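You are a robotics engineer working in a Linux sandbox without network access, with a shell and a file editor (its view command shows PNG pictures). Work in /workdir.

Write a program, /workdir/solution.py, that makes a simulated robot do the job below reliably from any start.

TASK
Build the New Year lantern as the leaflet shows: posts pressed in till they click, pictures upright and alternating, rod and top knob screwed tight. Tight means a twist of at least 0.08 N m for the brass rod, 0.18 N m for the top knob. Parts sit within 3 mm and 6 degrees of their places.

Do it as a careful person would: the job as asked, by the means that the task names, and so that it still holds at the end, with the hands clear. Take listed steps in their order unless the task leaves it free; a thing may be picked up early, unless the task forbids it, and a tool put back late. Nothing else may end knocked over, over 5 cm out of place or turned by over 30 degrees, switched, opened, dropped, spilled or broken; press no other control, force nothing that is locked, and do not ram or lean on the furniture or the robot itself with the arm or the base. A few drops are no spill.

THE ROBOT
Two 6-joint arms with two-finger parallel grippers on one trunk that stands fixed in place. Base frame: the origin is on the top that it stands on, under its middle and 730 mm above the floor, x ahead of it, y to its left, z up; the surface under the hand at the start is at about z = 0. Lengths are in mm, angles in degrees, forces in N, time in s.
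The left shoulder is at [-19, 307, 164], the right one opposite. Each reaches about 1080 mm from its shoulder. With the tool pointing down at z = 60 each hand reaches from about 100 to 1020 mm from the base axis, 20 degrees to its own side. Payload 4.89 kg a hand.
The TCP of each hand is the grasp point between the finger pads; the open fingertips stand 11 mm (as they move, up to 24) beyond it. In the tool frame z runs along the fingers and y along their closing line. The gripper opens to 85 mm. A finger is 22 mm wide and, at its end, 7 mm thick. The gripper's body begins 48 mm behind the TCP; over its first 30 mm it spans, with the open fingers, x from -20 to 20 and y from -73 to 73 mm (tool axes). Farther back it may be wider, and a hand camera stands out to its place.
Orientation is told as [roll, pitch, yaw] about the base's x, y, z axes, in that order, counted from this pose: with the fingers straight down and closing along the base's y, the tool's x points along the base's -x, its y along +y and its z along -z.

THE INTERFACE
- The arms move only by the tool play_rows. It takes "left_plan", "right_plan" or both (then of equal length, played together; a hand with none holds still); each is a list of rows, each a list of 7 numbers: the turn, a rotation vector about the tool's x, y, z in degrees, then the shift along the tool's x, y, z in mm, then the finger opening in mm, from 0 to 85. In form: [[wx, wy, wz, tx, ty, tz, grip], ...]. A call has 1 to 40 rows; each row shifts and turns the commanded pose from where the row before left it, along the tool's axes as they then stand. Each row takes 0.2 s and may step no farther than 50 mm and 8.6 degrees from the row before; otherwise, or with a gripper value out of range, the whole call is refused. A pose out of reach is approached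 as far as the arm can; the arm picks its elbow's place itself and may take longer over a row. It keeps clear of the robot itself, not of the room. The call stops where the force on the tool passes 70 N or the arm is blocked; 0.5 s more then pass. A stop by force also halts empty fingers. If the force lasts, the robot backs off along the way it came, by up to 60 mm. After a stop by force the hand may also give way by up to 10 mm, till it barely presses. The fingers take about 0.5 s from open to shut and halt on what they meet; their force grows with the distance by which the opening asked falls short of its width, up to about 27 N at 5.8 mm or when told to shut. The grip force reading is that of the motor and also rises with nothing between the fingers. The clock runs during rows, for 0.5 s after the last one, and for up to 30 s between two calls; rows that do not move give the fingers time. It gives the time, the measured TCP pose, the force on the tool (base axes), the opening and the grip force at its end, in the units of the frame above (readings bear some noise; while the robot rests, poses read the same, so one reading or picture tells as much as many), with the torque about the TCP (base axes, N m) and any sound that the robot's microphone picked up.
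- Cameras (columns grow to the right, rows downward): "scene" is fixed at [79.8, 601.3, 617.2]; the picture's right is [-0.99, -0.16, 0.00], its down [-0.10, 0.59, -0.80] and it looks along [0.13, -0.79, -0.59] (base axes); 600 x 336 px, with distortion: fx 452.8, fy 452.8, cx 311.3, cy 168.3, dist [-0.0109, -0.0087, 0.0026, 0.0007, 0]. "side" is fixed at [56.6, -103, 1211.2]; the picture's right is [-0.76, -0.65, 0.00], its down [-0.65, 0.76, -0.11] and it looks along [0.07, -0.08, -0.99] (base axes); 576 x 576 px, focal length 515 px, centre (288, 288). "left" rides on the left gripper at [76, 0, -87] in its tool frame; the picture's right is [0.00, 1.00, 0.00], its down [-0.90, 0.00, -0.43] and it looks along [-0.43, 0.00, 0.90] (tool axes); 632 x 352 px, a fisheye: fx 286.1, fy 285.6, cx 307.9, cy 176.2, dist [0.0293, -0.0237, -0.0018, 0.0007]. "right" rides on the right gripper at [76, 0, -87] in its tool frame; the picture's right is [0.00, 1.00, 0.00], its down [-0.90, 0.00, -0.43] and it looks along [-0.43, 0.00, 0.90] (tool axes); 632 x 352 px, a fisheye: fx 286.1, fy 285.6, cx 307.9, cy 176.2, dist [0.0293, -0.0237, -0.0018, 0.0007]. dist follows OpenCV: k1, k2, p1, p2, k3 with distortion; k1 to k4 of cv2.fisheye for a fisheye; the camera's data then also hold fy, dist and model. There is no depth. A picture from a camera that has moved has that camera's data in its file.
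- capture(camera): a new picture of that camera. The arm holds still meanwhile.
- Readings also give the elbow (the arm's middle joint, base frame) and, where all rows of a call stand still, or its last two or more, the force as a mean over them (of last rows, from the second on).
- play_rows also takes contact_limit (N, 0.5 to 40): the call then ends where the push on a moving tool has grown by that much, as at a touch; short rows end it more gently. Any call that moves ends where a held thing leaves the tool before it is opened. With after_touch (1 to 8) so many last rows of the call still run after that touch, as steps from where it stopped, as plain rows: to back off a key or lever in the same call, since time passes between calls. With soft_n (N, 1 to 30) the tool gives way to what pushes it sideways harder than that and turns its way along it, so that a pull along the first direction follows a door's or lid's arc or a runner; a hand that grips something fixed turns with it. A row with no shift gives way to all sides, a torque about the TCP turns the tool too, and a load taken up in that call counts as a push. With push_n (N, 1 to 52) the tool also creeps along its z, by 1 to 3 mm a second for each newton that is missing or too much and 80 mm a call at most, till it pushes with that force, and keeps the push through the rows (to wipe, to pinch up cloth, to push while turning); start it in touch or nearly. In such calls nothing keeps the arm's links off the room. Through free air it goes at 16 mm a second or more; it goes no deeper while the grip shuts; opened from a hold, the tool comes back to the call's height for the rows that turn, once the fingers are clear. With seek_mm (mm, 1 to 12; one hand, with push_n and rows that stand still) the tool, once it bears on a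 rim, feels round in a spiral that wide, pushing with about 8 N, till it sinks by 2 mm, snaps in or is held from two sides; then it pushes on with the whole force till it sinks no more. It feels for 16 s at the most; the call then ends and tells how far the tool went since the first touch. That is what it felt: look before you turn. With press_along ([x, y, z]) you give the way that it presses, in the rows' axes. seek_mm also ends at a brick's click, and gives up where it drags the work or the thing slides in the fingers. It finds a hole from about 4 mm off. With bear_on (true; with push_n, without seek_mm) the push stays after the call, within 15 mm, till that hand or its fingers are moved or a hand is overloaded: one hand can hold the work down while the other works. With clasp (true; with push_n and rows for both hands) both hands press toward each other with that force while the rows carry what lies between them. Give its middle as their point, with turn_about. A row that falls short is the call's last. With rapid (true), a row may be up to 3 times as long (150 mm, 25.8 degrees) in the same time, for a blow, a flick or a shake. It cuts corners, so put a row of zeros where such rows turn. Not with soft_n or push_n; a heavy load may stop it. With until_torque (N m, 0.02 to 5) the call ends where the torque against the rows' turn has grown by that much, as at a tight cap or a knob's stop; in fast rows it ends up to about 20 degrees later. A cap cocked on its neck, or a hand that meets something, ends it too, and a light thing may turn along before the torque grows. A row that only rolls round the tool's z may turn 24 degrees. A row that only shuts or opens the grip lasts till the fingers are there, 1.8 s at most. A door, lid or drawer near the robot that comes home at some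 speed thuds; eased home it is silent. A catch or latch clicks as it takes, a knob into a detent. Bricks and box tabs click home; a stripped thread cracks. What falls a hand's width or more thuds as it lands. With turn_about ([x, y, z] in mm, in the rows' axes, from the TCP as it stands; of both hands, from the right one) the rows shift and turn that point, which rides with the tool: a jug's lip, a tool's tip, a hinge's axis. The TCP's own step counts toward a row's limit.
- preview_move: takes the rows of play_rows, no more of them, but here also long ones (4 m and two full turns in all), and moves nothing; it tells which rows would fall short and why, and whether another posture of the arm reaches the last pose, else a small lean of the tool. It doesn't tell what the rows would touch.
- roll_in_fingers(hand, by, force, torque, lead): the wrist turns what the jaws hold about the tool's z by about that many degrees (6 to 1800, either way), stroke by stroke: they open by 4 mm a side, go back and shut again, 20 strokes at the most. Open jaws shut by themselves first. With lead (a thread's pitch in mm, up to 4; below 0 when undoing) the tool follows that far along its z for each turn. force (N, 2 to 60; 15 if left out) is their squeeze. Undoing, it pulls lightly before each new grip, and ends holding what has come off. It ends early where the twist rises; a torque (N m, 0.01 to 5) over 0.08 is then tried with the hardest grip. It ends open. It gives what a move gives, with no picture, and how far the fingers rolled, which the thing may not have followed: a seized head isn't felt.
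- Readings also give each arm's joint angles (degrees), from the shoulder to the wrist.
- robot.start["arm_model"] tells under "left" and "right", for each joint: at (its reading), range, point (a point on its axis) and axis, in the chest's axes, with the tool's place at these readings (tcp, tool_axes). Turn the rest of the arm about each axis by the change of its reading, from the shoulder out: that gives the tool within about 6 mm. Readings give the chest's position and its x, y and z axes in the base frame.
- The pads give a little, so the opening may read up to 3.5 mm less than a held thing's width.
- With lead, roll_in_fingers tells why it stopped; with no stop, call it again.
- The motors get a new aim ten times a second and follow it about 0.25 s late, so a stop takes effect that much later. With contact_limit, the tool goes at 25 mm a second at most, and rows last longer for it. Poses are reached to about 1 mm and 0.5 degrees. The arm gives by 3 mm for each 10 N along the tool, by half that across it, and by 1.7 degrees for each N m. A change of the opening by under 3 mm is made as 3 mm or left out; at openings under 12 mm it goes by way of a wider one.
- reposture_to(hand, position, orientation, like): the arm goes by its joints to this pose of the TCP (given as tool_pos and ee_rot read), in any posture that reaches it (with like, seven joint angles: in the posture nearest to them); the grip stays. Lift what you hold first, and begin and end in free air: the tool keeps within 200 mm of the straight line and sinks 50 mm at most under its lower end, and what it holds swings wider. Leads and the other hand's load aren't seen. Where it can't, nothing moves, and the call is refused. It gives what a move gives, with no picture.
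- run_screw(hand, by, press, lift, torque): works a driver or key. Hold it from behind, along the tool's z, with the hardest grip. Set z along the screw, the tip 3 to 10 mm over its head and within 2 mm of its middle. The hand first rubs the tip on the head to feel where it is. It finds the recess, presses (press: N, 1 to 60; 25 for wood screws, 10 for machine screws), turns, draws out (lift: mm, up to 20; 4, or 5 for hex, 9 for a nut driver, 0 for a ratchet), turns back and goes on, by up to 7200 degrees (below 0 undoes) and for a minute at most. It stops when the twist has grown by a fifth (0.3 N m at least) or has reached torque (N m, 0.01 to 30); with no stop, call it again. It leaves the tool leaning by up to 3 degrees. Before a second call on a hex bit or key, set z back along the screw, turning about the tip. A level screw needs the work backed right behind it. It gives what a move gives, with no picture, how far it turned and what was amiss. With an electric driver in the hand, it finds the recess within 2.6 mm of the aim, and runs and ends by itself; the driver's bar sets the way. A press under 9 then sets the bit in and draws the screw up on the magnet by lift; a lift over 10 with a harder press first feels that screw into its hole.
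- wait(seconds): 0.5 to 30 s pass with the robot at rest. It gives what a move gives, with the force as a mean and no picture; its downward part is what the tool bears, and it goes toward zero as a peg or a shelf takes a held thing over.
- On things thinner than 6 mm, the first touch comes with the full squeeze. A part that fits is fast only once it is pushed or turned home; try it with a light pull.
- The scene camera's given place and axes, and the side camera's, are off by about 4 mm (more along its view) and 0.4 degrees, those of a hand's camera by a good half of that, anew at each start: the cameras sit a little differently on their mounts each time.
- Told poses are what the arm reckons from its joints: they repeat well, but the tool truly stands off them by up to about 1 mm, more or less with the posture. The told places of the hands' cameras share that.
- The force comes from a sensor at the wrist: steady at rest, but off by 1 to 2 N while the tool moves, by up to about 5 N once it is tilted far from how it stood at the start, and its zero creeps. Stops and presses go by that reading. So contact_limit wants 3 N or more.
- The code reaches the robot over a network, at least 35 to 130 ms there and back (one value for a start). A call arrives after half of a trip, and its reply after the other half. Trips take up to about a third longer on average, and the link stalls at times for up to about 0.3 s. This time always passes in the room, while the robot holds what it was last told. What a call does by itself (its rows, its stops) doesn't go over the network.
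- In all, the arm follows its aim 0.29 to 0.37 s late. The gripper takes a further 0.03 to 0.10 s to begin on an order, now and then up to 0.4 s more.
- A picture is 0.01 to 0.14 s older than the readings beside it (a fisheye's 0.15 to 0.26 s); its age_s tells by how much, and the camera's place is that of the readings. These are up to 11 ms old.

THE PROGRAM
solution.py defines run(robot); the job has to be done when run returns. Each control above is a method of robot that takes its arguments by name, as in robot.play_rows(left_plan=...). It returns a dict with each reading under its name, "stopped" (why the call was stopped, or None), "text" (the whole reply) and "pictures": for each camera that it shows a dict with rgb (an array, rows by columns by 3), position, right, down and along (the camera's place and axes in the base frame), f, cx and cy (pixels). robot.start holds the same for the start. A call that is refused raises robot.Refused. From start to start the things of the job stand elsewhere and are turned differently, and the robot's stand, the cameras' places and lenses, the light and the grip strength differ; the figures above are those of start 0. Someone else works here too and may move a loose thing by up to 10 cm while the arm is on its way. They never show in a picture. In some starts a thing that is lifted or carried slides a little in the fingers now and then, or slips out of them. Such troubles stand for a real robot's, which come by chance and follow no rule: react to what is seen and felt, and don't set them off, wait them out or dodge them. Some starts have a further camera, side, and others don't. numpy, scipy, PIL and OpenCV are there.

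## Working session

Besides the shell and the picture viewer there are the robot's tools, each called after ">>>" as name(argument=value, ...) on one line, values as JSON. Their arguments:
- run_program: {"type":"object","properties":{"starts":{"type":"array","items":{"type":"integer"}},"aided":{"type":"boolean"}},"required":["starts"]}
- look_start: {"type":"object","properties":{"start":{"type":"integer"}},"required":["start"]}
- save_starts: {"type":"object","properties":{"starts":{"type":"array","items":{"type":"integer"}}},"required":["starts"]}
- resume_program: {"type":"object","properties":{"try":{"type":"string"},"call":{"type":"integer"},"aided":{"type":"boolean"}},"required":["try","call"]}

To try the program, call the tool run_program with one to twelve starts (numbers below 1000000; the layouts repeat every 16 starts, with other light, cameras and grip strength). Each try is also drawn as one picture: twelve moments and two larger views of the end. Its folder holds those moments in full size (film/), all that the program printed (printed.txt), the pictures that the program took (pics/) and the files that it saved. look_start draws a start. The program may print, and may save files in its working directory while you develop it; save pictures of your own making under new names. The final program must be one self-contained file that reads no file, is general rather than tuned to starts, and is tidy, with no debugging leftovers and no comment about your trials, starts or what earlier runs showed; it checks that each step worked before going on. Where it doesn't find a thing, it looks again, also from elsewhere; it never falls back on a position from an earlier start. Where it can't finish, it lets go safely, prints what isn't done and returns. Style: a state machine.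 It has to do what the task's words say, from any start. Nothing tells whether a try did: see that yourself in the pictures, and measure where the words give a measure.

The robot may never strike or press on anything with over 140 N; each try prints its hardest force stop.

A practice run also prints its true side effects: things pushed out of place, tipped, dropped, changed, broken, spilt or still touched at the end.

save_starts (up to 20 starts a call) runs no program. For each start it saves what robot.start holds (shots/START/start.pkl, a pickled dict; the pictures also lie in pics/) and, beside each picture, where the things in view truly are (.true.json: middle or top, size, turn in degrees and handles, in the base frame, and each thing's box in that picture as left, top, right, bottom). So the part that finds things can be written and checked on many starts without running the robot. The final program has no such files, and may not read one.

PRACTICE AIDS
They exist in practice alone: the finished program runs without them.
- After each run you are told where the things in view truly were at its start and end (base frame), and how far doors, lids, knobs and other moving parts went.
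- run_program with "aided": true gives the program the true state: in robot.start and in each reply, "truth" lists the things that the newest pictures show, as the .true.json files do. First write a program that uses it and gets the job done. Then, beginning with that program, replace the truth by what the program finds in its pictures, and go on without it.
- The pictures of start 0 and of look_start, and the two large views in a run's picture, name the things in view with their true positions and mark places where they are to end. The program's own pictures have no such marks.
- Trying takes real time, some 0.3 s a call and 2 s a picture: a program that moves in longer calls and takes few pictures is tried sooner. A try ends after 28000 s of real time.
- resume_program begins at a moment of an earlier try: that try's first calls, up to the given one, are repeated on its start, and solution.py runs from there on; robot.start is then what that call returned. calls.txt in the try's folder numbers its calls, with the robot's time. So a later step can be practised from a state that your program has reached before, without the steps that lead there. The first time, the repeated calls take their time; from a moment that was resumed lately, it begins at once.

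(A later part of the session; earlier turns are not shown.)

```bash
cd /workdir && cat src/d_parts.py src/e_find.py
```

```text
# ---------------------------------------------------------------- the parts

def lathe(*steps):
    """Solids for stacked cylinders, each given as radius, bottom and top."""
    return np.vstack([solid((0, 0), top, radius, bottom=bottom) for radius, bottom, top in steps])


def solids_at(pose, solids):
    """Solids of an upright thing, in the frame that its pose is given in."""
    out = solids.copy()
    out[:, :2] = solids[:, :2] @ pose.R[:2, :2].T + pose.p[:2]
    out[:, 2:4] = solids[:, 2:4] @ pose.R[:2, :2].T
    out[:, 7:] += pose.p[2]
    return out


def point_gaps(points, solids):
    points = np.reshape(points, (-1, 3))
    return solid_gaps(np.c_[points, np.zeros(len(points))], solids).min(1)


def footprint_gaps(points, solids, nearest=True):
    """Level distances from the points to the solids, or to the nearest of them."""
    gaps = solid_gaps(np.c_[points[:, :2], np.zeros((len(points), 2))],
                      np.c_[solids[:, :7], np.tile((-1e3, 1e3), (len(solids), 1))])
    return gaps.min(1, initial=1e3) if nearest else gaps


def skin_of(block):
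    """Points all over a solid's side."""
    x, y, cos, sin, half_x, half_y, radius, bottom, top = block
    if radius > max(half_x, half_y):
        count = max(6, round(radius / 4))
        rim = radius * np.array([heading(360 * k / count)[:2] for k in range(count)])
    else:
        corners = np.array([(-1, -1), (1, -1), (1, 1), (-1, 1)]) * (half_x + radius, half_y + radius)
        rim = np.vstack([np.linspace(a, b, math.ceil(norm(b - a) / 27), endpoint=False)
                         for a, b in zip(corners, np.roll(corners, -1, 0))])
    rim = rim @ np.array([[cos, sin], [-sin, cos]]) + (x, y)
    levels = np.linspace(bottom, top, math.ceil((top - bottom) / 30) + 1)
    return np.vstack([np.c_[rim, np.full(len(rim), z)] for z in levels])


def box_edges(half_x, half_y, bottom, top, spacing=4.0):
    uprights = [segment((sx * half_x, sy * half_y, bottom), (sx * half_x, sy * half_y, top), (sx, sy, 0), 0, spacing)
                for sx in (-1, 1) for sy in (-1, 1)]
    return np.vstack([rectangle(half_x, half_y, z, 0, spacing) for z in (bottom, top)] + uprights)


def paint(**shares):
    return np.array([shares.get(colour, 0.0) for colour in COLOURS], np.float32)


class Kind:
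    """A part's shape and look. Its own frame stands upright under its middle."""

    def __init__(self, name, blocks, colour, edges, fold=0, turned=()):
        self.name, self.blocks, self.colour, self.edges = name, blocks, colour, edges
        self.fold, self.turned = fold, turned
        self.skins = [skin_of(block) for block in blocks]
        self.skin = np.vstack(self.skins)
        self.core = np.vstack([0.85 * skin + 0.15 * skin.mean(0) for skin in self.skins])
        self.height = blocks[:, 8].max()
        self.radius = np.linalg.norm(self.skin[:, :2], axis=1).max()

    def outline(self, eye):
        """The edges that an eye at this place in the part's frame can see."""
        outline = np.vstack([self.edges] + [flanks(eye, *step) for step in self.turned])
        return outline[~hidden(outline[:, :3], eye, self.blocks)]


def turned_kind(name, colour, steps, *edges):
    return Kind(name, lathe(*steps), colour, np.vstack(edges), turned=[s for s in steps if s[2] - s[1] > 7])


def hexagon_solids(radius, bottom, top, inner=0.0):
    """Three boxes that fill a hexagon, or six that make a hexagonal frame."""
    apothem, within = radius * 0.866, inner * 0.866
    if not inner:
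        return np.vstack([solid((0, 0), top, 0, (radius / 2, apothem), 60 * k, bottom) for k in range(3)])
    return np.vstack([solid((apothem + within) / 2 * heading(30 + 60 * k), top, 0,
                            (radius / 2, (apothem - within) / 2), 120 + 60 * k, bottom) for k in range(6)])


def side_place(k, z=0.0):
    return flat(PANE_APOTHEM * heading(30 + 60 * k), 120 + 60 * k, z)


POST_CIRCLE, PANE_APOTHEM = 70.0, 60.6
BASE_TOP, CROWN_SEAT = 25.7, 116.0
MAHOGANY, BRASS = paint(dark=1, red=0.6, white=0.4), paint(gold=1)

BASE = Kind("base", np.vstack([hexagon_solids(94, 0, 8), hexagon_solids(88, 8, BASE_TOP), lathe((4, BASE_TOP, 37))]),
            MAHOGANY, np.vstack([sixfold(circle(4.9, BASE_TOP, 1, (POST_CIRCLE, 0), 12)), hexagon(88, BASE_TOP),
                                 sixfold(moved(side_place(0), rectangle(27, 2.8, BASE_TOP, 1, 5)))]), 6)
CROWN = Kind("crown", hexagon_solids(90, 0, 10, 50), MAHOGANY,
             np.vstack([sixfold(circle(5.7, 10, 0, (POST_CIRCLE, 0), 12)), hexagon(90, 10), hexagon(50, 10),
                        sixfold(moved(side_place(0), rectangle(27.5, 3.25, 10, 0, 5)))]), 6)
ROOF = Kind("roof", np.vstack([hexagon_solids(80, 0, 18), hexagon_solids(100, 18, 20), lathe((62, 20, 27), (38, 27, 35),
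                                                                                          (16.5, 35, 56))]),
            paint(red=1, dark=0.3), np.vstack([hexagon(100, 20), circle(16.5, 56), hexagon(8.8, 56, 1, 3)]), 6)
ROD = turned_kind("rod", BRASS, [(7, 0, 155), (4, 155, 175)], circle(7, 0), circle(7, 155), circle(3.3, 175, count=12))
RING = turned_kind("light ring", paint(white=1, gold=0.6), [(29, 0, 10), (24, 10, 20)], circle(29, 0, count=40),
                   circle(29, 10, count=40), circle(23.8, 20, count=32), circle(7.8, 20, 1))
TUBE = turned_kind("shade tube", paint(gold=1, dark=0.3), [(27.5, 0, 70)], circle(27.5, 0, count=40),
                   circle(27.5, 70, count=40), circle(25, 70, count=40))
POST = turned_kind("post", paint(dark=1, red=0.6, gold=0.3), [(4.4, 0, 10), (7, 10, 101), (4, 101, 113), (2.6, 113, 117)],
                   circle(4, 0, count=12), circle(7, 10, count=16), circle(7, 101, count=16), circle(2.5, 117, count=8),
                   *[circle(7, z, count=16) for z in (18.3, 21.3, 89.3, 92.3)])
JADE = turned_kind("jade ring", paint(green=1), [(15, 0, 10)], circle(15, 0, count=32), circle(15, 10, count=32),
                   circle(4.9, 10, count=16))
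KNOB = turned_kind("top knob", BRASS, [(13, 0, 16), (8.5, 16, 22), (4, 22, 28)], circle(13, 0, count=32),
                   circle(13, 16, count=32), circle(4, 28, count=16))
BLOSSOM, BAMBOO = (Kind(name, solid((0, 0), 126, 0, (26, 2), bottom=0), colour, box_edges(26, 2, 0, 126), 2)
                   for name, colour in (("blossom pane", paint(red=1, dark=0.7)),
                                        ("bamboo pane", paint(cream=1, white=0.7, green=1))))
RACK_SLOTS = [flat((0, y), 0, 6) for y in (90, 54, 18, -18, -54, -90)]
RACK = Kind("rack", solid((0, 0), 30, 0, (31, 105), bottom=0), paint(wood=1),
            np.vstack([box_edges(31, 105, 0, 30, 5)] +
                      [segment((x, slot.p[1] + s * 2.5, 8), (x, slot.p[1] + s * 2.5, 30), (0, s, 0), 1)
                       for slot in RACK_SLOTS for s in (-1, 1) for x in (-31, 31)]), 2)
POST_HOLES = [flat((x, y), 0, 10) for y in (60, 20, -20) for x in (-21, 21)]
ROD_HOLE = flat((0, -62), 0, 5)
STAND = Kind("stand", solid((0, 0), 20, 0, (39, 85), bottom=0), paint(wood=1), box_edges(39, 85, 0, 20, 5), 1)


class Thing:
    """A part, or a holder of parts, and where it is thought to be."""

    def __init__(self, kind, holder=None, seat=None):
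        self.kind, self.holder, self.seat = kind, holder, seat

    @property
    def pose(self):
        """Its pose in the base frame, or None while that is unknown."""
        if self.holder is None or self.seat is None:
            return self.seat
        return self.holder.pose and self.holder.pose @ self.seat

    def put(self, pose, holder=None):
        self.holder, self.seat = holder, holder.pose.inverse() @ pose if holder else pose

    def solids(self, pose=None):
        pose = pose or self.pose
        if pose.tilt < 3:
            return solids_at(pose, self.kind.blocks)
        boxes = []
        for points in map(pose, self.kind.skins):
            centre, size, yaw = cv2.minAreaRect(points[:, :2].astype(np.float32))
            boxes.append(solid(centre, points[:, 2].max(), 0, vec(size) / 2, yaw, points[:, 2].min()))
        return np.vstack(boxes)


# ---------------------------------------------------------------- finding things by their colours

LEVELS = (3, 9, 18, 26, 45, 65, 90, 115, 150)
TABLE_LOW, TABLE_HIGH = vec(-90, -1150), vec(760, 420)


class Evidence:
    """What colour several views give each place in a grid over the table."""

    def __init__(self, views, low=TABLE_LOW, high=TABLE_HIGH, step=4.0, levels=LEVELS):
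        self.step, self.levels = step, levels
        self.places = np.dstack(np.meshgrid(*[np.arange(a, b, step) for a, b in zip(low, high)], indexing="ij"))
        self.weight = np.zeros((len(levels), *self.places.shape[:2]), np.float32)
        self.votes = np.zeros((*self.weight.shape, len(COLOURS)), np.float32)
        for view in views:
            self.add(view)

    def at_level(self, z):
        return np.dstack([self.places, np.full(self.places.shape[:2], z)])

    def add(self, view):
        for k, z in enumerate(self.levels):
            points = self.at_level(z)
            pixels = view.pixels(points)
            weight = view.shows(pixels) * np.minimum(1, 550 ** 2 / np.sum((points - view.camera.p) ** 2, 2))
            self.weight[k] += weight
            self.votes[k] += sample(view.colours, pixels) * weight[..., None]

    def share(self, level, colour):
        return self.votes[level] @ colour / (self.weight[level] + 0.2)

    def scores(self, members):
        """For each place, how well these kinds, at these poses from it, agree with the colours."""
        reach = max(np.abs(pose(kind.skin)[:, :2]).max() for kind, pose in members) + 26
        line = np.arange(-math.ceil(reach / self.step), math.ceil(reach / self.step) + 1) * self.step
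        window = np.dstack(np.meshgrid(line, line, [0.0], indexing="ij"))
        gaps = lambda kind, z: np.min([point_gaps(pose.inverse()(window + z * UP), kind.blocks)
                                       for other, pose in members if other is kind], 0).reshape(window.shape[:2])
        mean = lambda image, mask: cv2.filter2D(image, -1, (mask / max(1, mask.sum())).astype(np.float32),
                                                borderType=cv2.BORDER_CONSTANT)
        per_kind, nearest = [], np.full(window.shape[:2], math.inf)
        for kind in dict.fromkeys(kind for kind, _ in members):
            layers, areas = [], []
            for k, z in enumerate(self.levels):
                gap = gaps(kind, z)
                nearest = np.minimum(nearest, gap)
                if gap.min() < 0.5:
                    share = self.share(k, kind.colour)
                    layers.append(mean(share, gap < 1) - 0.7 * mean(share, (gap > 5) & (gap < 18)))
                    areas.append(np.sum(gap < 1) ** 2)
            per_kind.append(np.average(layers, 0, areas))
        top = max(pose(kind.skin)[:, 2].max() for kind, pose in members)
        if top < 30 and reach < 60:
            per_kind[0] -= 0.5 * mean(self.share(self.levels.index(65), members[0][0].colour), nearest < 1)
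        around = (nearest > 8) & (nearest < 26)
        wood = self.share(0, paint(wood=1))
        bare = mean(wood, around) / (mean(self.weight[0] / (self.weight[0] + 0.2), around) + 0.05)
        return np.mean(per_kind, 0) * ramp(bare, 0.1, 0.5 if top > 30 or reach > 60 else 0.8)

    def best(self, members, yaws=(0,), taken=NO_SOLIDS):
        """The pose on the table, off the taken places, at which the members agree best with the colours; its score."""
        allowed = (footprint_gaps(self.places.reshape(-1, 2), taken) > 4).reshape(self.places.shape[:2])
        found = []
        for yaw in yaws:
            scores = allowed * self.scores([(kind, flat((0, 0), yaw) @ pose) for kind, pose in members])
            at = np.unravel_index(scores.argmax(), scores.shape)
            found.append((flat(self.places[at], yaw), float(scores[at])))
        return max(found, key=lambda pair: pair[1])
```

```bash
cd /workdir && cat src/f_eye.py src/g_plan.py
```

```text
# ---------------------------------------------------------------- looking

TABLE_SPOTS = np.array([(x, y, 20) for x in range(-60, 700, 40) for y in range(-1100, 320, 40)], float)
HULL_STEP, HULL_LEVELS = 20.0, vec(12, 35, 65, 100, 140, 185, 235, 290)
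ON_TABLE, ROUND_ON_TABLE = vec(20, 20, 0, 0, 0, 15), vec(20, 20, 0, 0, 0, 0)
FREE = vec(6, 6, 6, 6, 6, 6)
GOOD_FIT = 0.42


def sight(view, camera, spots, blockers):
    """How well a hand camera at this pose would see each spot, from 0 to 1."""
    rays, centres = spots - camera.p, blockers[:, :3] - camera.p
    away = np.linalg.norm(rays, axis=1)
    along = unit(rays) @ centres.T
    passing = np.sum(centres ** 2, 1) - along ** 2
    covered = np.any((passing < blockers[:, 3] ** 2) & (along > 0) & (along < away[:, None]), 1)
    return view.shows(view.pixels(spots, camera)) * ~covered * np.minimum(1, -rays[:, 2] / away * (520 / away) ** 2)


def vantages(swings, count=900):
    """Joint angles that hold the hand high over the table."""
    draw = np.random.default_rng(0).uniform
    for _ in range(count):
        lift, bend = draw(-25, 40), draw(25, 115)
        q = vec(swings[int(draw(0, len(swings)))], lift, 0, bend, lift + bend + draw(-55, 45), draw(45, 135),
                draw(-160, 160))
        points, tool = chain(q)
        if 380 < tool.p[2] < 680 and (points[5] - ARM_BASE) @ heading(q[0]) > 130:
            yield q


def arm_bulk(q):
    return np.vstack([PEDESTAL, arm_balls(chain(q)[0])[:-5]])


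def clutter_seen(views, known):
    """Solids for what stands on the table besides the known things: all that no view looks past to bare wood."""
    cells = np.dstack(np.meshgrid(*[np.arange(a, b, HULL_STEP) for a, b in zip(TABLE_LOW + 20, TABLE_HIGH + (0, 300))],
                                  indexing="ij"))
    points = np.concatenate([np.broadcast_to(cells, (len(HULL_LEVELS), *cells.shape)),
                             np.broadcast_to(HULL_LEVELS[:, None, None, None], (len(HULL_LEVELS), *cells.shape[:2], 1))], 3)
    free = np.zeros(points.shape[:3], bool)
    for view in views:
        wood = cv2.erode(((view.colours[..., 0] > 0.4) * view.open).astype(np.uint8), np.ones((5, 5), np.uint8))
        free |= sample(wood, view.pixels(points), cv2.INTER_NEAREST) > 0
    height = vec(0, HULL_LEVELS + 15)[np.cumprod(~free, 0).sum(0)]
    ground = points[0].reshape(-1, 3)
    footprints = np.vstack([known, solid(ARM_BASE, 0, SHOULDER_SWEEP), solid((0, 0), 0, 70)])
    height[footprint_gaps(ground, footprints).reshape(height.shape) < 38] = 0
    table = np.flatnonzero(free[0][(cells[:, 0, 0] > 100) & (cells[:, 0, 0] < 520)].mean(0) > 0.4)
    edge = cells[0, table.min(), 1] - HULL_STEP
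    height[:, :table.min()] = 0
    height = ndimage.maximum_filter(height, 2)[1::2, 1::2]
    centres = cells[1::2, 1::2] - HULL_STEP / 2
    solids = [solid(centres[at], height[at], 0, (HULL_STEP, HULL_STEP)) for at in zip(*np.nonzero(height))]
    return np.vstack(solids + [solid((300, edge - 500), 12, 0, (600, 500))]), edge


class Eye:
    """Takes pictures with the hand cameras, and finds and measures things in them."""

    def __init__(self, arm, world):
        self.arm, self.world = arm, world
        self.mount = CAMERA_MOUNT
        self.lens = View(arm.robot.start["pictures"]["right"], arm.tool)

    def snap(self, hand="right"):
        picture = self.arm.robot.capture(camera=hand)["pictures"][hand]
        reply = self.arm.reply
        view = View(picture, read_tool(reply, hand), reply[hand + "_finger_gap"],
                    self.mount if hand == "right" else CAMERA_MOUNT)
        view.hide(np.vstack([MAST, arm_bulk(self.arm.joints), arm_bulk(vec(reply["left_joint angles"])) * (1, -1, 1, 1)]))
        return view

    def look_round(self, count, seen, swings=None, interest=1.0):
        """Views from the high places that add most to what has been seen of the table's spots."""
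        room = self.arm.room()
        least = vec(22, -math.inf if swings is not None else 10, 8)
        swings = np.arange(-120.0, 70, 10) if swings is None else swings
        places = np.array([q for q in vantages(swings) if np.all(room(q) > least)]).reshape(-1, 7)
        sights = np.array([sight(self.lens, tool_at(q) @ CAMERA_MOUNT, TABLE_SPOTS,
                                 np.vstack([self.world.fixed, arm_bulk(q)])) for q in places])
        untried, views = np.ones(len(places), bool), []
        while len(views) < count and untried.any():
            gain = (interest * np.exp(-seen) * (1 - np.exp(-sights))).sum(1)
            best = np.argmax(untried * (gain + 1e-6) / (900 + np.abs(places - self.arm.joints).max(1)))
            way = find_route(self.arm.joints, places[best], room, tries=0)
            if way is None and abs(places[best, 0] - self.arm.joints[0]) > 5:
                untried &= places[:, 0] != places[best, 0]
            untried[best] = False
            if way is not None and self.arm.follow(way):
                views.append(self.snap())
                seen += sights[best]
        return views

    def look_at(self, point, distance, yaw=None, lean=0.0):
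        """A view of the point from about this far, yaw and lean, or from as near to that as there is room."""
        room, now = self.arm.room(), self.arm.joints
        options = []
        for turned, leant, away in itertools.product(range(-180, 180, 20), (0, -20, -40, 20, 40), (1, 1.3, 1.7)):
            axes = tool_axes(turned + (yaw or 0), lean + leant)
            camera = Pose(R=axes) @ CAMERA_MOUNT
            q = joints_for(Pose(point - camera.p - away * distance * camera.R[:, 2], axes))
            if q is not None:
                change = np.abs(q - now).max() / 4 if yaw is None else abs(turned)
                options.append((change + 1.5 * abs(leant) + 100 * away, q))
        fitting = (q for _, q in sorted(options, key=lambda option: option[0]) if np.all(room(q) > (18, 6, 5))
                   and sight(self.lens, tool_at(q) @ CAMERA_MOUNT, point[None], arm_bulk(q))[0] > 0)
        for q in itertools.islice(fitting, 12):
            way = find_route(self.arm.joints, q, room, tries=0)
            if way is not None and self.arm.follow(way):
                return self.snap()
        raise Trouble("no place to look from")

    def shape_of(self, members):
        """The outline function of some things together, in the frame of the first."""
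        if len(members) == 1:
            return members[0].kind.outline
        seats = [members[0].pose.inverse() @ thing.pose for thing in members]
        solids = np.vstack([thing.solids(seat) for thing, seat in zip(members, seats)])

        def shape(eye):
            outline = np.vstack([moved(seat, thing.kind.outline(seat.inverse()(eye)))
                                 for thing, seat in zip(members, seats)])
            return outline[~hidden(outline[:, :3], eye, solids)]

        return shape

    def blockers(self, members, views):
        """The solids of the other things that may hide these."""
        solids, middle = self.world.known(members), members[0].pose.p
        reach = max(norm((view.camera.p - middle)[:2]) for view in views) + 110
        return solids[footprint_gaps(middle[None], solids, nearest=False)[0] < reach]

    def likeness(self, views, thing, pose, blockers):
        """The share of the thing's body that has its colour in the views, or None where it is out of sight."""
        points = pose(thing.kind.core)
        shares = vec([], *[sample(view.colours, view.pixels(points))[in_sight(view, points, blockers)] @ thing.kind.colour
                           for view in views])
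        return float(np.minimum(shares, 1).mean()) if len(shares) > 3 else None

    def measure(self, views, thing, shifts=disc(0), turns=(0,), slack=None, alone=False):
        """Looks for a thing, with all that it holds, near where it should be, and notes where it is if it is found."""
        members = [thing] if alone else [member for member in self.world.group(thing) if member.pose]
        shape, blockers = self.shape_of(members), self.blockers(members, views)
        if slack is None:
            slack = ON_TABLE if thing.kind.fold else ROUND_ON_TABLE
        pose = search_outline(views, shape, thing.pose, shifts, turns, blockers)
        pose, on_edges, _ = fit_outline(views, shape, pose, slack, blockers)
        tone = self.likeness(views, thing, pose, blockers) if len(members) == 1 else None
        found = on_edges > GOOD_FIT and (tone is None or tone > 0.4)
        note("measure", thing, pose, on_edges, tone, views, shape, found)
        if found:
            thing.put(pose, thing.holder)
        return found

    def settle_on(self, views, thing):
        """Lays a roughly placed thing on its edges in several far views."""
        members = self.world.group(thing)
        shape, blockers = self.shape_of(members), self.world.known(members)
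        views = sorted((view for view in views if view.shows(view.pixels(thing.pose(thing.kind.skin))).mean() > 0.6),
                       key=lambda view: norm(view.camera.p - thing.pose.p))[:4]
        if views:
            pose = search_outline(views, shape, thing.pose, disc(18, 2), range(-10, 11, 2), blockers)
            thing.put(fit_outline(views, shape, pose, ON_TABLE, blockers, (3, 2))[0])

    def calibrate(self, base):
        """Fits the camera's place on the hand to views of the base from several sides."""
        views, start = [], self.arm.tool.R[:, 0]
        for turned, distance, lean in ((0, 190, 0), (80, 300, 0), (160, 190, -20), (240, 190, 0), (240, 230, -55),
                                       (300, 200, 25), (40, 230, -50)):
            views.append(self.look_at(base.pose((0, 0, BASE_TOP)), distance, bearing(-start) + turned, lean))
            if len(views) == 1 and not self.measure(views, base, disc(12), range(-8, 9, 2)):
                raise Trouble("the base is not where it was put")
        pose, on_edges, mount = fit_outline(views, BASE.outline, base.pose, ON_TABLE, self.blockers([base], views),
                                            (9, 6, 4, 3, 2, 2), vec(3, 3, 3, 0.5, 0.5, 0.5))
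        note("calibrate", base, pose, on_edges, CAMERA_MOUNT.inverse() @ mount)
        if on_edges < GOOD_FIT:
            raise Trouble("the views of the base do not agree")
        base.put(pose)
        self.mount = mount


# ---------------------------------------------------------------- choosing grips

PAD = np.array([(x, 0, z) for x in np.linspace(-11, 11, 12) for z in np.linspace(-36, 0, 19)])
ANY_YAW = [flat((0, 0), yaw) for yaw in range(0, 360, 15)]
ANY_LEAN = (0, 15, -15, 30, -30, 45, -45, -60)
COMFORT = vec(7, 22, 12)
BACK_OFF = 55.0

Hold = collections.namedtuple("Hold", "width low top places leans spare")
HOLDS = {
    BASE: Hold(8, 27.5, 37, ANY_YAW, ANY_LEAN, 26),
    ROD: Hold(14, 118, 155, ANY_YAW, ANY_LEAN[:-1], 18),
    RING: Hold(58, 1.5, 10, ANY_YAW, (-60, -66, -54), 18),
    TUBE: Hold(55, 32, 70, ANY_YAW, (-60, -66, -54, 45, 55), 20),
    POST: Hold(14, 68, 101, ANY_YAW, ANY_LEAN[:-1], 14),
    CROWN: Hold(34.6, 1.5, 10, [side_place(k) @ flat((0, 0), yaw) for k in range(6) for yaw in (0, 180)],
                (-33, 33, -42, 42, -24, 24), 14),
    BLOSSOM: Hold(4, 105, 126, ANY_YAW[::12], (-20, 20, -28, 28, -36, 36, -45, 45), 11),
    ROOF: Hold(33, 44.5, 56, ANY_YAW, ANY_LEAN, 20),
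    JADE: Hold(30, 1.5, 10, ANY_YAW, ANY_LEAN, 20),
    KNOB: Hold(26, 2, 16, ANY_YAW, ANY_LEAN, 20),
    RACK: Hold(62, 8, 30, [flat((0, y), yaw) for y in (-93, 93) for yaw in (-90, 90)], (-40, 40, -50, 50, -60, 0), 18),
}
HOLDS[BAMBOO] = HOLDS[BLOSSOM]

Grip = collections.namedtuple("Grip", "tool width opening cost")
Move = collections.namedtuple("Move", "grip goal way_in way_out merit")


def pinch(place, low, top, lean, width):
    """The tool pose whose pads reach down to low and have the place in the middle of what they touch below top."""
    axes = tool_axes(place.yaw, lean)
    pad = (PAD + fingertip(width) * UP) @ axes.T
    floor = pad[:, 2].min()
    touching = pad[pad[:, 2] < floor + top - low]
    return Pose(vec(place.p[:2] - touching[:, :2].mean(0), low - floor), axes)


@functools.cache
def upright_grips(kind):
    """The ways to take a part that stands upright, as tool poses in its own frame."""
    hold = HOLDS[kind]
    return [Grip(pinch(place, hold.low, hold.top, lean, hold.width), hold.width, hold.width + hold.spare, 0.04 * rank)
            for place in hold.places for rank, lean in enumerate(hold.leans)]


def grips_on(thing):
    return upright_grips(thing.kind) if thing.pose.tilt < 12 else []


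def pose_key(pose):
    return np.rint(np.append(pose.p, 100 * pose.R) + 0.123).astype(int).tobytes()


def symmetries(kind):
    return ANY_YAW[::len(ANY_YAW) // kind.fold] if kind.fold else ANY_YAW


class Planner:
    """Chooses how to take a thing so that it can also be put where it has to go."""

    def __init__(self, arm, world):
        self.arm, self.world = arm, world
        self.failed = []

    def judge(self, opening, ignore):
        """A function that tells how comfortably the hand gets through some tool poses; below 0 it doesn't."""
        room, known = self.world.room(opening, ignore=ignore), {}

        def comfort(tool):
            key = pose_key(tool)
            if key not in known:
                tried = any(np.all(np.less(tool.gap_to(bad), (25, 12))) for bad in self.failed)
                known[key] = -1.0 if tried else float(np.min((room(joints_for(tool)) - (0.5, 2, 0)) / COMFORT))
            return known[key]

        def merit(tools):
            values = []
            for tool in tools:
                values.append(min(comfort(tool), 2.0))
                if values[-1] < 0:
                    return -1.0
            return min(*values, 1.0) + 0.15 * np.mean(values)

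        return merit

    @staticmethod
    def way(tool, merit, up):
        """The merit of going straight up from the tool pose and of the better way to back off, and that way."""
        straight = [tool + z * UP for z in np.linspace(5, up, 2 + int(up / 45))]
        if merit(straight) < 0:
            return -1.0, UP
        return max(((merit(straight + [tool + along * s for s in (BACK_OFF / 2, BACK_OFF)]), along)
                    for along in (UP, -tool.R[:, 2])), key=lambda pair: pair[0])

    def placings(self, thing, goals, rise, upright, grips=None):
        """The moves that bring the thing, once held, down from rise above one of the goals; the best first."""
        grips = upright_grips(thing.kind) if grips is None else grips
        judges = {opening: self.judge(opening, self.world.group(thing)) for opening in {grip.opening for grip in grips}}
        known, moves = {}, []
        for grip, goal in itertools.product(grips, goals):
            tool, merit = goal @ grip.tool, judges[grip.opening]
            key = (grip.opening, pose_key(tool))
            if key not in known:
                value, way_out = self.way(tool, merit, rise) if tool.R[2, 2] < -0.999 or not upright else (-1.0, UP)
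                if upright and value >= 0:
                    value = min(value, merit([Pose(tool.p + 5 * UP, yawed(angle) @ tool.R) for angle in range(-100, 101, 20)]))
                known[key] = (value - abs(joints_for(tool + 5 * UP)[6]) / 1200, way_out) if value >= 0 else None
            if known[key]:
                moves.append(Move(grip, goal, UP, known[key][1], max(0.0, known[key][0])))
        return sorted(moves, key=lambda move: -move.merit)

    def moves(self, thing, goals, rise, lift, upright=False):
        """The moves that lift the thing and bring it down from rise above one of the goals; the best first."""
        grips, pose = grips_on(thing), thing.pose
        judges = {opening: self.judge(opening, self.world.group(thing)) for opening in {grip.opening for grip in grips}}
        takings = {id(grip): self.way(pose @ grip.tool, judges[grip.opening], lift) for grip in grips}
        moves = []
        for move in self.placings(thing, goals, rise, upright, [grip for grip in grips if takings[id(grip)][0] >= 0]):
            taking, way_in = takings[id(move.grip)]
            merit = 0.7 * min(taking, move.merit) + 0.15 * (taking + move.merit)
            moves.append(move._replace(way_in=way_in, merit=merit * (1 - move.grip.cost)))
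        return sorted(moves, key=lambda move: -move.merit)

    def slide(self, holder, goals, table_edge):
        """A grip, the way to it, and the first of the goals that the holder can be slid straight to with it."""
        start, group = holder.pose, self.world.group(holder)
        grips = upright_grips(holder.kind)
        taking, sliding = self.judge(grips[0].opening, [holder]), self.judge(grips[0].width, group)
        ways = [(*self.way(start @ grip.tool, taking, 6), grip) for grip in grips]
        room = self.world.room(grips[0].opening)
        ways = [way for way in sorted(ways, key=lambda way: -way[0]) if way[0] >= 0 and
                find_route(self.arm.joints, joints_for(start @ way[2].tool + BACK_OFF * way[1]), room, tries=0) is not None]
        others = np.vstack([self.world.solids(group), solid((0, 0), 0, 62), solid(ARM_BASE, 0, 85)])
        least = min(6.0, footprint_gaps(start(holder.kind.skin), others).min() - 1)
        riders = [(rider.kind, rider.seat) for rider in group[1:]]

        def shoulder_clear(pose, tool):
            solids = np.vstack([solids_at(pose @ seat, kind.blocks) for kind, seat in riders] + [WALL])
            return solid_gaps(arm_balls(chain(joints_for(tool))[0]), solids).min() > 1

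        for goal in goals:
            path = [start.towards(goal, share) for share in np.linspace(1, 0, 8, endpoint=False)]
            if goal.p[1] < table_edge + 120 or any(footprint_gaps(pose(holder.kind.skin), others).min() < least for pose in path):
                continue
            for _, way_in, grip in ways:
                tools = [pose @ grip.tool for pose in path]
                if sliding(tools + [tools[0] + BACK_OFF * way_in]) >= 0 and all(map(shoulder_clear, path, tools)):
                    return grip, way_in, goal
        raise Trouble(f"no way to slide the {holder.kind.name}")
```

```bash
cd /workdir && cat src/h_hand.py src/k_job.py
```

```text
# ---------------------------------------------------------------- handling the parts

NUDGES = [0 * UP] + [reach * heading(angle + 40 * reach) for reach in (0.7, 1.4, 2.1) for angle in (0, 180, 60, 240, 120, 300)]
SLIDES = np.linspace(3 * UP, -22 * UP, 26)
HOVER = 24.0


class Hand:
    """Takes, fits, presses and screws the parts."""

    def __init__(self, arm, eye, planner):
        self.arm, self.eye, self.planner, self.world = arm, eye, planner, arm.world

    def approach(self, thing, grip, way_in):
        """Brings the open fingers near the thing and measures it from there."""
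        arm = self.arm
        arm.opening = grip.opening
        self.go(thing.pose @ grip.tool + BACK_OFF * way_in)
        view = [self.eye.snap()]
        if thing.holder is not None:
            if not self.eye.measure(view, thing.holder, disc(12, 1.5), (-4, -2, 0, 2, 4)):
                raise Missing(thing.holder)
            found = self.eye.measure(view, thing, np.linspace(-7, 7, 15)[:, None] * thing.pose.R[:, 0] * bool(thing.kind.fold),
                                     slack=vec(3, 0.7, 0, 0.7, 0.2, 0.5) if thing.kind.fold else vec(0.6, 0.6, 0, 0.6, 0.6, 0))
        else:
            found = self.eye.measure(view, thing, disc(16, 1.25), range(-6, 7, 2) if thing.kind.fold else (0,))
        if not found:
            raise Missing(thing)

    def go(self, tool):
        try:
            self.arm.travel(tool)
        except Slipped:
            raise
        except Trouble:
            self.planner.failed.append(tool)
            raise

    def grasp(self, thing, grip, way_in):
        """Closes the fingers on a thing that has just been measured."""
        arm, tool = self.arm, thing.pose @ grip.tool
        arm.line(tool + (BACK_OFF - 8) * way_in, 15)
        if not arm.line(tool, 5, contact_limit=5):
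            arm.shift(BACK_OFF / 2 * way_in, 10)
            self.planner.failed.append(tool + 5 * UP)
            raise Missing(thing)
        arm.set_fingers(grip.width - 3.5 if thing.kind is TUBE else 0)
        note("grasp", thing, grip, arm)
        if not max(0.6, grip.width - 5) < arm.gap < grip.width + 3:
            arm.set_fingers(grip.opening)
            arm.shift(BACK_OFF * way_in, 15)
            raise Missing(thing)
        seat = grip.tool.inverse()
        seat.p[::2] = (arm.tool.inverse() @ thing.pose).p[::2]
        thing.put(arm.tool @ seat, arm)
        arm.held, arm.least_gap = thing, arm.gap - min(3.0, 0.6 * arm.gap)

    def let_go(self, opening, pose=None, holder=None):
        thing, self.arm.held = self.arm.held, None
        thing.put(pose or thing.pose, holder)
        self.arm.set_fingers(opening)

    def measure_held(self, view):
        """Finds how the held thing sits in the fingers."""
        thing = self.arm.held
        if not self.eye.measure([view], thing, SLIDES, slack=vec(1, 1, 3, 1.5, 1.5, 1.0 * bool(thing.kind.fold)), alone=True):
            raise Trouble(f"the {thing.kind.name} is not seen in the fingers")

    def tool_for(self, pose):
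        """The tool pose that holds the held thing at this pose."""
        return pose @ self.arm.held.seat.inverse()

    def lower(self, tool, gates=(), limit=5.0, beyond=1.5):
        """Goes straight down to the tool pose, slowly past the gates; gives the height at which a touch stopped it."""
        heights, z = [], self.arm.aim.p[2] - tool.p[2]
        while z > -beyond:
            z = max(-beyond, z - np.clip(np.abs(z - vec(gates, 0)).min() - 4, 1.2, 4.8))
            heights.append(z)
        self.arm.play([tool + z * UP for z in heights], contact_limit=limit)
        note("lower", self.arm, tool)
        return self.arm.tool.p[2] - tool.p[2]

    def feel_in(self, tool, gates, beyond=1.5, within=2.5):
        """Lowers the held thing into its place, and feels round where it catches on a rim. Gives the tool pose there."""
        caught, centre, tries = math.inf, tool, iter(NUDGES)
        while True:
            left = self.lower(tool, vec(gates, caught), beyond=beyond)
            if left < within:
                return tool
            if left < caught - 3:
                caught, centre, tries = left, tool, iter(NUDGES[1:])
            nudge = next(tries, None)
            if nudge is None:
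                raise Trouble(f"the {self.arm.held.kind.name} does not go in")
            tool = centre + nudge
            self.arm.shift(2.5 * UP)
            self.arm.line(tool + (caught + 3) * UP)

    def press(self, top, force):
        """Presses straight down on a point with the shut fingertips; tells whether it snapped."""
        arm = self.arm
        merit = self.planner.judge(0, ())
        tools = [Pose(top + fingertip(0) * UP, tool_axes(yaw)) for yaw in range(0, 360, 15)]
        tool = max(tools, key=lambda tool: merit([tool + z * UP for z in (12, 30, 50)]) - tool.gap_to(arm.tool)[1] / 400)
        arm.opening, arm.snapped = 0.0, False
        self.go(tool + 30 * UP)
        arm.line(tool + 6 * UP, 10)
        self.lower(tool, limit=6, beyond=12)
        for push in (force * 0.5, force * 0.75, force):
            if not arm.snapped:
                arm.play([arm.aim] * 8, push_n=push)
        arm.line(tool + 45 * UP, 15)
        return arm.snapped

    def screw(self, torque):
        """Turns what the fingers hold until it is this tight, and leaves the fingers open."""
        arm, thing = self.arm, self.arm.held
        thing.put(thing.pose)
        arm.held = None
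        for _ in range(5):
            arm.reply = arm.robot.roll_in_fingers(hand="right", by=1080, force=15, torque=torque, lead=1.25)
            arm.aim, arm.opening = arm.tool, min(arm.gap, 85.0)
            note("screw", arm)
            if "torque asked for" in (arm.reply["stopped"] or ""):
                return
        raise Trouble(f"the {thing.kind.name} does not come tight")


# ---------------------------------------------------------------- the job

# Where a part goes: its seats in the base's frame, the height at which it first meets the lantern, the heights at
# which it has to pass a tight opening, the height that it arrives at, and how far above its seat the fingers stop.
Step = collections.namedtuple("Step", "kind seats entry gates arrival short")
ROD_TOP = BASE_TOP + 175
ROOF_SEAT = CROWN_SEAT + 10
STEPS = ([Step(ROD, [flat((0, 0), 0, BASE_TOP)], 37, (), 70, 8.3),
          Step(RING, [flat((0, 0), 0, BASE_TOP)], ROD_TOP, (ROD_TOP, ROD_TOP - 20), ROD_TOP + 30, 0),
          Step(TUBE, [flat((0, 0), 0, BASE_TOP + 10)], ROD_TOP, (BASE_TOP + 20,), ROD_TOP + 30, 0)] +
         [Step(POST, [flat(POST_CIRCLE * heading(60 * k), 0, BASE_TOP - 10) for k in range(6)], BASE_TOP, (BASE_TOP,), 160, 2)] * 6 +
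         [Step(CROWN, [flat((0, 0), 0, CROWN_SEAT)], 132, (132, 128), ROD_TOP + 30, 0)] +
         [Step(BLOSSOM, [side_place(k, BASE_TOP - 12) for k in (0, 2, 4)], ROOF_SEAT, (ROOF_SEAT, BASE_TOP), 170, 8.7)] * 3 +
         [Step(BAMBOO, [side_place(k, BASE_TOP - 12) for k in (1, 3, 5)], ROOF_SEAT, (ROOF_SEAT, BASE_TOP), 170, 8.7)] * 3 +
         [Step(ROOF, [flat((0, 0), 0, ROOF_SEAT)], ROD_TOP, (ROD_TOP - 35, ROD_TOP - 55, 140), ROD_TOP + 30, 0),
          Step(JADE, [flat((0, 0), 0, ROOF_SEAT + 56)], ROD_TOP, (ROD_TOP,), ROD_TOP + 30, 0),
          Step(KNOB, [flat((0, 0), 0, ROOF_SEAT + 66)], ROD_TOP, (), ROD_TOP + 30, 5.7)])
TIGHT = {ROD: 0.11, KNOB: 0.23}
LIFTS = {ROD: 35.0, POST: 30.0, BLOSSOM: 42.0, BAMBOO: 42.0}
LEAST_SCORE = {ROOF: 0.42, CROWN: 0.5, BASE: 0.45, RACK: 0.24, STAND: 0.25, TUBE: 0.35, RING: 0.3, JADE: 0.2, KNOB: 0.38}


class Job:
    """The state machine: each state does one piece of work and gives the next state."""

    def __init__(self, robot):
        self.world = World()
        self.arm = Arm(robot, self.world)
        self.eye = Eye(self.arm, self.world)
        self.planner = Planner(self.arm, self.world)
        self.hand = Hand(self.arm, self.eye, self.planner)
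        self.loose = {kind: Thing(kind) for kind in LEAST_SCORE}
        self.base, self.rack, self.stand = (self.loose[kind] for kind in (BASE, RACK, STAND))
        self.world.things = (list(self.loose.values()) + [Thing(ROD, self.stand, ROD_HOLE)] +
                             [Thing(POST, self.stand, hole) for hole in POST_HOLES] +
                             [Thing(BLOSSOM if k < 3 else BAMBOO, self.rack, slot) for k, slot in enumerate(RACK_SLOTS)])
        self.table_edge = TABLE_LOW[1]
        self.rack_home = None
        self.built = []
        self.part = self.move = None

    # ---- finding the things

    def wake(self):
        """Raises both arms without swinging them, the left one looking about on its way out of the work."""
        arm = self.arm
        swing, roll = arm.joints[[0, 6]]
        if arm.joints[1] < -60:
            for lift, bend in ((-55, 25), (-30, 15), (0, 20)):
                arm.reposture("right", vec(swing, lift, 0, bend, lift + bend, 90, roll))
            arm.reposture("right", vec(40, 0, 0, 20, 20, 90, 40))
        else:
            arm.shift(max(0, 400 - arm.tool.p[2]) * UP)
        swing, roll = vec(arm.reply["left_joint angles"])[[0, 6]]
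        self.views = []
        for posture in ((0, 0, 70, 70, 90, roll), (0, 0, 70, 60, 100, 10), (-10, 0, 50, 15, 95, 10)):
            arm.reposture("left", vec(swing, posture))
            self.views.append(self.eye.snap("left"))
        arm.reposture("left", vec(swing, -20, 0, 40, 20, 90, 10))
        self.world.fixed = np.vstack([MAST, left_arm_balls(vec(arm.reply["left_joint angles"]))])
        return self.survey

    def survey(self):
        """Looks over the table; the shoulder only swings once the tall things near it are known."""
        seen, near = np.zeros(len(TABLE_SPOTS)), 1 + 2 * (np.linalg.norm(TABLE_SPOTS - ARM_BASE, axis=1) < 380)
        for _ in range(3):
            self.views += self.eye.look_round(4, seen, self.arm.joints[:1], near)
            self.take_stock(self.views)
            if self.rack.pose and self.stand.pose:
                break
        else:
            raise Trouble("the rack and the stand were not both found")
        self.views += self.eye.look_round(5, seen, None, near)
        self.take_stock(self.views)
        return self.clear_rack

    def take_stock(self, views):
        """Finds every loose thing in the views, and what else stands on the table."""
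        evidence, taken = Evidence(views), NO_SOLIDS
        for thing in self.loose.values():
            thing.put(None)
        for kind, thing in self.loose.items():
            riders = [(rider.kind, rider.seat) for rider in self.world.group(thing)[1:]]
            yaws = range(0, 360, 12) if riders else range(0, 60, 10) if kind.fold else (0,)
            pose, score = evidence.best(riders or [(kind, Pose())], yaws, taken)
            note("stock", thing, pose, score)
            if score > LEAST_SCORE[kind]:
                thing.put(pose)
                taken = np.vstack([taken, thing.solids()])
        for thing in self.loose.values():
            if thing.pose and thing.kind.fold:
                self.eye.settle_on(views, thing)
        self.world.clutter, self.table_edge = clutter_seen(views, self.world.known())

    # ---- making room

    def shoulder_gap(self):
        """The room between the swinging shoulder and the panes."""
        return footprint_gaps(ARM_BASE[None], np.vstack([NO_SOLIDS] + [pane.solids() for pane in self.world.group(self.rack)[1:]]))[0] - SHOULDER_SWEEP

    def clear_rack(self):
        """Slides the rack out of the shoulder's way if it stands in it."""
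        if self.shoulder_gap() < 3:
            start, goals = self.rack.pose, []
            for shift, angle in itertools.product(disc(260, 13), range(-48, 49, 12)):
                self.rack.put(Pose(start.p + shift, yawed(angle) @ start.R))
                if 10 < self.shoulder_gap() < 45:
                    goals.append((norm(shift) + 1.5 * abs(angle), self.rack.pose))
            self.rack.put(start)
            self.slide_rack([goal for _, goal in sorted(goals, key=lambda pair: pair[0])])
            return self.clear_rack
        return self.place_base

    def slide_rack(self, goals):
        grip, way_in, goal = self.planner.slide(self.rack, goals, self.table_edge)
        self.hand.approach(self.rack, grip, way_in)
        self.hand.grasp(self.rack, grip, way_in)
        self.rack_home = self.rack_home or self.rack.pose
        start = self.rack.pose
        count = math.ceil(max(np.divide(start.gap_to(goal), (6, 2)))) + 3
        self.arm.play([start.towards(goal, share) @ self.rack.seat.inverse() for share in eased(count)], contact_limit=12)
        self.hand.let_go(grip.opening, flat(self.rack.pose.p, self.rack.pose.yaw))
        self.arm.shift(BACK_OFF * way_in, 15)
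        if not self.eye.measure([self.eye.snap()], self.rack, disc(10, 1.5), range(-8, 9, 2)):
            raise Missing(self.rack)

    def free_spots(self, thing, margin):
        """Places on the table where the thing would have this much room, and the room that it has there."""
        spots = np.array([(x, y, 0) for x in range(0, 720, 12) for y in range(-1140, 400, 12)], float)
        spots = np.vstack([thing.pose.p * (1, 1, 0), spots])
        others = [self.world.solids(self.world.group(thing)), solid((0, 0), 0, 70), solid(ARM_BASE, 0, 100)]
        others += [self.rack.solids(self.rack_home)] if self.rack_home else []
        gaps = np.minimum(footprint_gaps(spots, np.vstack(others)), spots[:, 1] - self.table_edge - 30) - thing.kind.radius
        return spots[gaps > margin], gaps[gaps > margin]

    def rehearse(self):
        """The least merit among the best moves of all the steps, were the lantern built where the base now stands."""
        kept, least = [(thing, thing.holder, thing.seat) for thing in self.world.things], 2.0
        for step in STEPS:
            part, moves = self.choose(step)
            note("rehearse", step, moves)
            if part.pose and not moves:
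                moves = self.planner.placings(part, self.goals(step), *self.column(step))
            least = min(least, moves[0].merit if moves else -1.0 if part.pose else least)
            if least < 0:
                break
            part.put(moves[0].goal - step.short * UP if moves else self.base.pose @ step.seats[0], self.base)
        for thing, holder, seat in kept:
            thing.holder, thing.seat = holder, seat
        return least

    def choose_site(self):
        """A pose for the base at which every step can be done, and the move that takes it there (None: it stays)."""
        base, start = self.base, self.base.pose
        spots, gaps = self.free_spots(base, 4)
        away = np.linalg.norm((spots - ARM_BASE)[:, :2], axis=1)
        cost = (0.1 * np.linalg.norm(spots - start.p, axis=1) + 1.2 * np.maximum(0, 365 - away) +
                0.15 * np.maximum(0, away - 520) - 0.8 * np.minimum(gaps, 30) + np.maximum(0, 290 - np.linalg.norm(spots, axis=1)))
        cost[np.linalg.norm(spots - start.p, axis=1) < 1] -= 45
        cost[(away < 305) | (away > 800)] = math.inf
        best = (0.0, None, None)
        for _ in range(6):
            if not len(cost) or cost.min() == math.inf or best[0] > 0.7:
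                break
            spot = spots[cost.argmin()]
            cost[np.linalg.norm(spots - spot, axis=1) < 40] = math.inf
            stays = norm(spot - start.p) < 1
            moves = [None] if stays else self.planner.moves(base, [flat(spot, start.yaw + 60 * k) for k in range(6)], 35, 20)
            if moves:
                base.put(start if stays else moves[0].goal)
                best = max(best, (self.rehearse(), base.pose, moves[0]), key=lambda option: option[0])
                note("site", spot, best[0])
                base.put(start)
        if best[1] is None:
            raise Trouble("no place to build the lantern")
        return best[1:]

    def set_down(self, thing, move):
        """Takes a thing and stands it on the table at the move's goal."""
        hand = self.hand
        hand.approach(thing, move.grip, move.way_in)
        hand.grasp(thing, move.grip, move.way_in)
        self.arm.shift(LIFTS.get(thing.kind, 20.0) * UP, 10)
        hand.go(hand.tool_for(move.goal) + 35 * UP)
        if thing.kind is not BASE:
            hand.measure_held(self.eye.snap())
        tool = hand.tool_for(move.goal)
        self.arm.line(tool + 25 * UP, 10)
        hand.lower(tool, (12,), limit=5 if thing.kind is BASE else 3.5, beyond=3)
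        hand.let_go(move.grip.opening, flat(thing.pose.p, thing.pose.yaw))
        self.arm.shift(BACK_OFF * move.way_out, 12)

    def place_base(self):
        if not self.base.pose:
            raise Missing(self.base)
        site, move = self.choose_site()
        if move:
            self.set_down(self.base, move)
        return self.calibrate

    def calibrate(self):
        self.arm.opening = 85.0
        self.eye.calibrate(self.base)
        return self.next_step

    # ---- building

    @property
    def step(self):
        return STEPS[len(self.built)]

    def goals(self, step):
        """The poses at which the fingers may leave the step's part."""
        placed_parts = [thing.seat.p for thing in self.world.things if thing.holder is self.base and thing.kind is step.kind]
        return [self.base.pose @ seat @ turned + step.short * UP for seat in step.seats for turned in symmetries(step.kind)
                if all(norm((seat.p - p)[:2]) > 20 for p in placed_parts)]

    @staticmethod
    def column(step):
        """How far the hand comes straight down, and whether it must stand upright."""
        return step.arrival - step.seats[0].p[2] - step.short, step.kind in TIGHT

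    def choose(self, step):
        """The part that is best taken next for the step, and its moves."""
        parts = [thing for thing in self.world.things if thing.kind is step.kind and thing.holder is not self.base]
        rise, upright = self.column(step)
        best = (parts[0], [])
        for part in sorted((part for part in parts if part.pose), key=lambda part: -norm(part.pose.p - ARM_BASE)):
            moves = self.planner.moves(part, self.goals(step), rise, LIFTS.get(step.kind, 20.0), upright)
            if moves and (not best[1] or moves[0].merit > best[1][0].merit):
                best = (part, moves)
            if moves and moves[0].merit > 0.7:
                break
        return best

    def next_step(self):
        if len(self.built) == len(STEPS):
            return self.return_rack
        self.part, moves = self.choose(self.step)
        if not self.part.pose:
            raise Missing(self.part)
        if not moves:
            return self.restand
        self.move = moves[0]
        note("move", self.part, self.move)
        return self.fetch

    def restand(self):
        """Stands the part where the hand can take it as its step needs."""
        part, start, step = self.part, (self.part.holder, self.part.seat), self.step
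        spots, gaps = self.free_spots(part, 25)
        away = np.linalg.norm((spots - ARM_BASE)[:, :2], axis=1)
        cost = 0.2 * np.linalg.norm(spots - part.pose.p, axis=1) + 2 * np.maximum(0, 350 - away) - np.minimum(gaps, 70)
        for _ in range(8):
            spot = spots[cost.argmin()]
            cost[np.linalg.norm(spots - spot, axis=1) < 60] = math.inf
            part.put(flat(spot))
            rise, upright = self.column(step)
            onward = self.planner.moves(part, self.goals(step), rise, 20.0, upright)
            part.holder, part.seat = start
            moves = onward and self.planner.moves(part, [flat(spot) @ turned for turned in symmetries(part.kind)], 35,
                                                  LIFTS.get(part.kind, 20.0))
            if moves:
                note("move", part, moves[0])
                self.set_down(part, moves[0])
                return self.next_step
        raise Trouble(f"no way to take the {part.kind.name}")

    def fetch(self):
        part, move = self.part, self.move
        self.hand.approach(part, move.grip, move.way_in)
        self.hand.grasp(part, move.grip, move.way_in)
        self.arm.shift(LIFTS.get(part.kind, 20.0) * UP, 10)
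        self.seat = self.base.pose.inverse() @ move.goal
        return self.bring

    def measure_lantern(self, view):
        if not self.eye.measure([view], self.base, disc(6), (-3, -1.5, 0, 1.5, 3)):
            raise Missing(self.base)

    def bring(self):
        """Carries the part to just over its place and measures both from there."""
        arm, hand, step = self.arm, self.hand, self.step
        over = lambda z: hand.tool_for(self.base.pose @ self.seat) + (z - self.seat.p[2]) * UP
        hand.go(over(step.arrival))
        if step.arrival > step.entry + HOVER + 12 and not arm.line(over(step.entry + HOVER), 5, contact_limit=5):
            arm.line(over(step.arrival), 15)
            raise Missing(self.base)
        view = self.eye.snap()
        hand.measure_held(view)
        self.measure_lantern(view)
        arm.settle(over(step.entry + 5))
        return self.fit

    def fit(self):
        """Lowers the part into its place and makes it fast."""
        arm, hand, step, part, move = self.arm, self.hand, self.step, self.part, self.move
        goal = self.base.pose @ self.seat
        arm.snapped = False
        tool = hand.feel_in(hand.tool_for(goal), vec(step.gates) - self.seat.p[2] if step.gates else (),
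                            beyond=0 if part.kind.fold == 2 else 2.5)
        seated = goal - step.short * UP
        if part.kind in TIGHT:
            hand.screw(TIGHT[part.kind])
            part.put(seated, self.base)
        else:
            if part.kind is POST and not arm.snapped:
                hand.lower(tool, (), limit=13, beyond=8)
            hand.let_go(move.grip.opening, seated, self.base)
        arm.shift(BACK_OFF * move.way_out, 12)
        if part.kind is POST and not arm.snapped and not hand.press(seated((0, 0, POST.height + 2)), 48):
            raise Trouble("the post did not click")
        return self.check

    def check(self):
        """Looks whether the part sits as deep as it should."""
        part, seat = self.part, self.part.seat
        view = self.eye.snap()
        if not self.eye.measure([view], self.base, disc(5), range(-8, 9, 2)):
            raise Missing(self.base)
        found = self.eye.measure([view], part, np.linspace(-3 * UP, 16 * UP, 20), slack=vec(0.5, 0.5, 3, 0.5, 0.5, 0), alone=True)
        proud = part.seat.p[2] - seat.p[2]
        note("check", part, found, proud)
        part.seat = seat
        self.built.append(part)
        return self.next_step

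    def return_rack(self):
        home = self.rack_home
        if home and np.any(np.greater(self.rack.pose.gap_to(home), (25, 15))):
            self.slide_rack([home + shift for shift in sorted(disc(16, 8), key=norm)])
            return self.return_rack
        return self.finish

    def finish(self):
        self.arm.opening = 85.0
        self.eye.look_at(self.base.pose((0, 0, 100)), 400)
        return None


def run(robot):
    job = Job(robot)
    state = job.wake
    while state:
        note("state", job, state)
        state = state()
```

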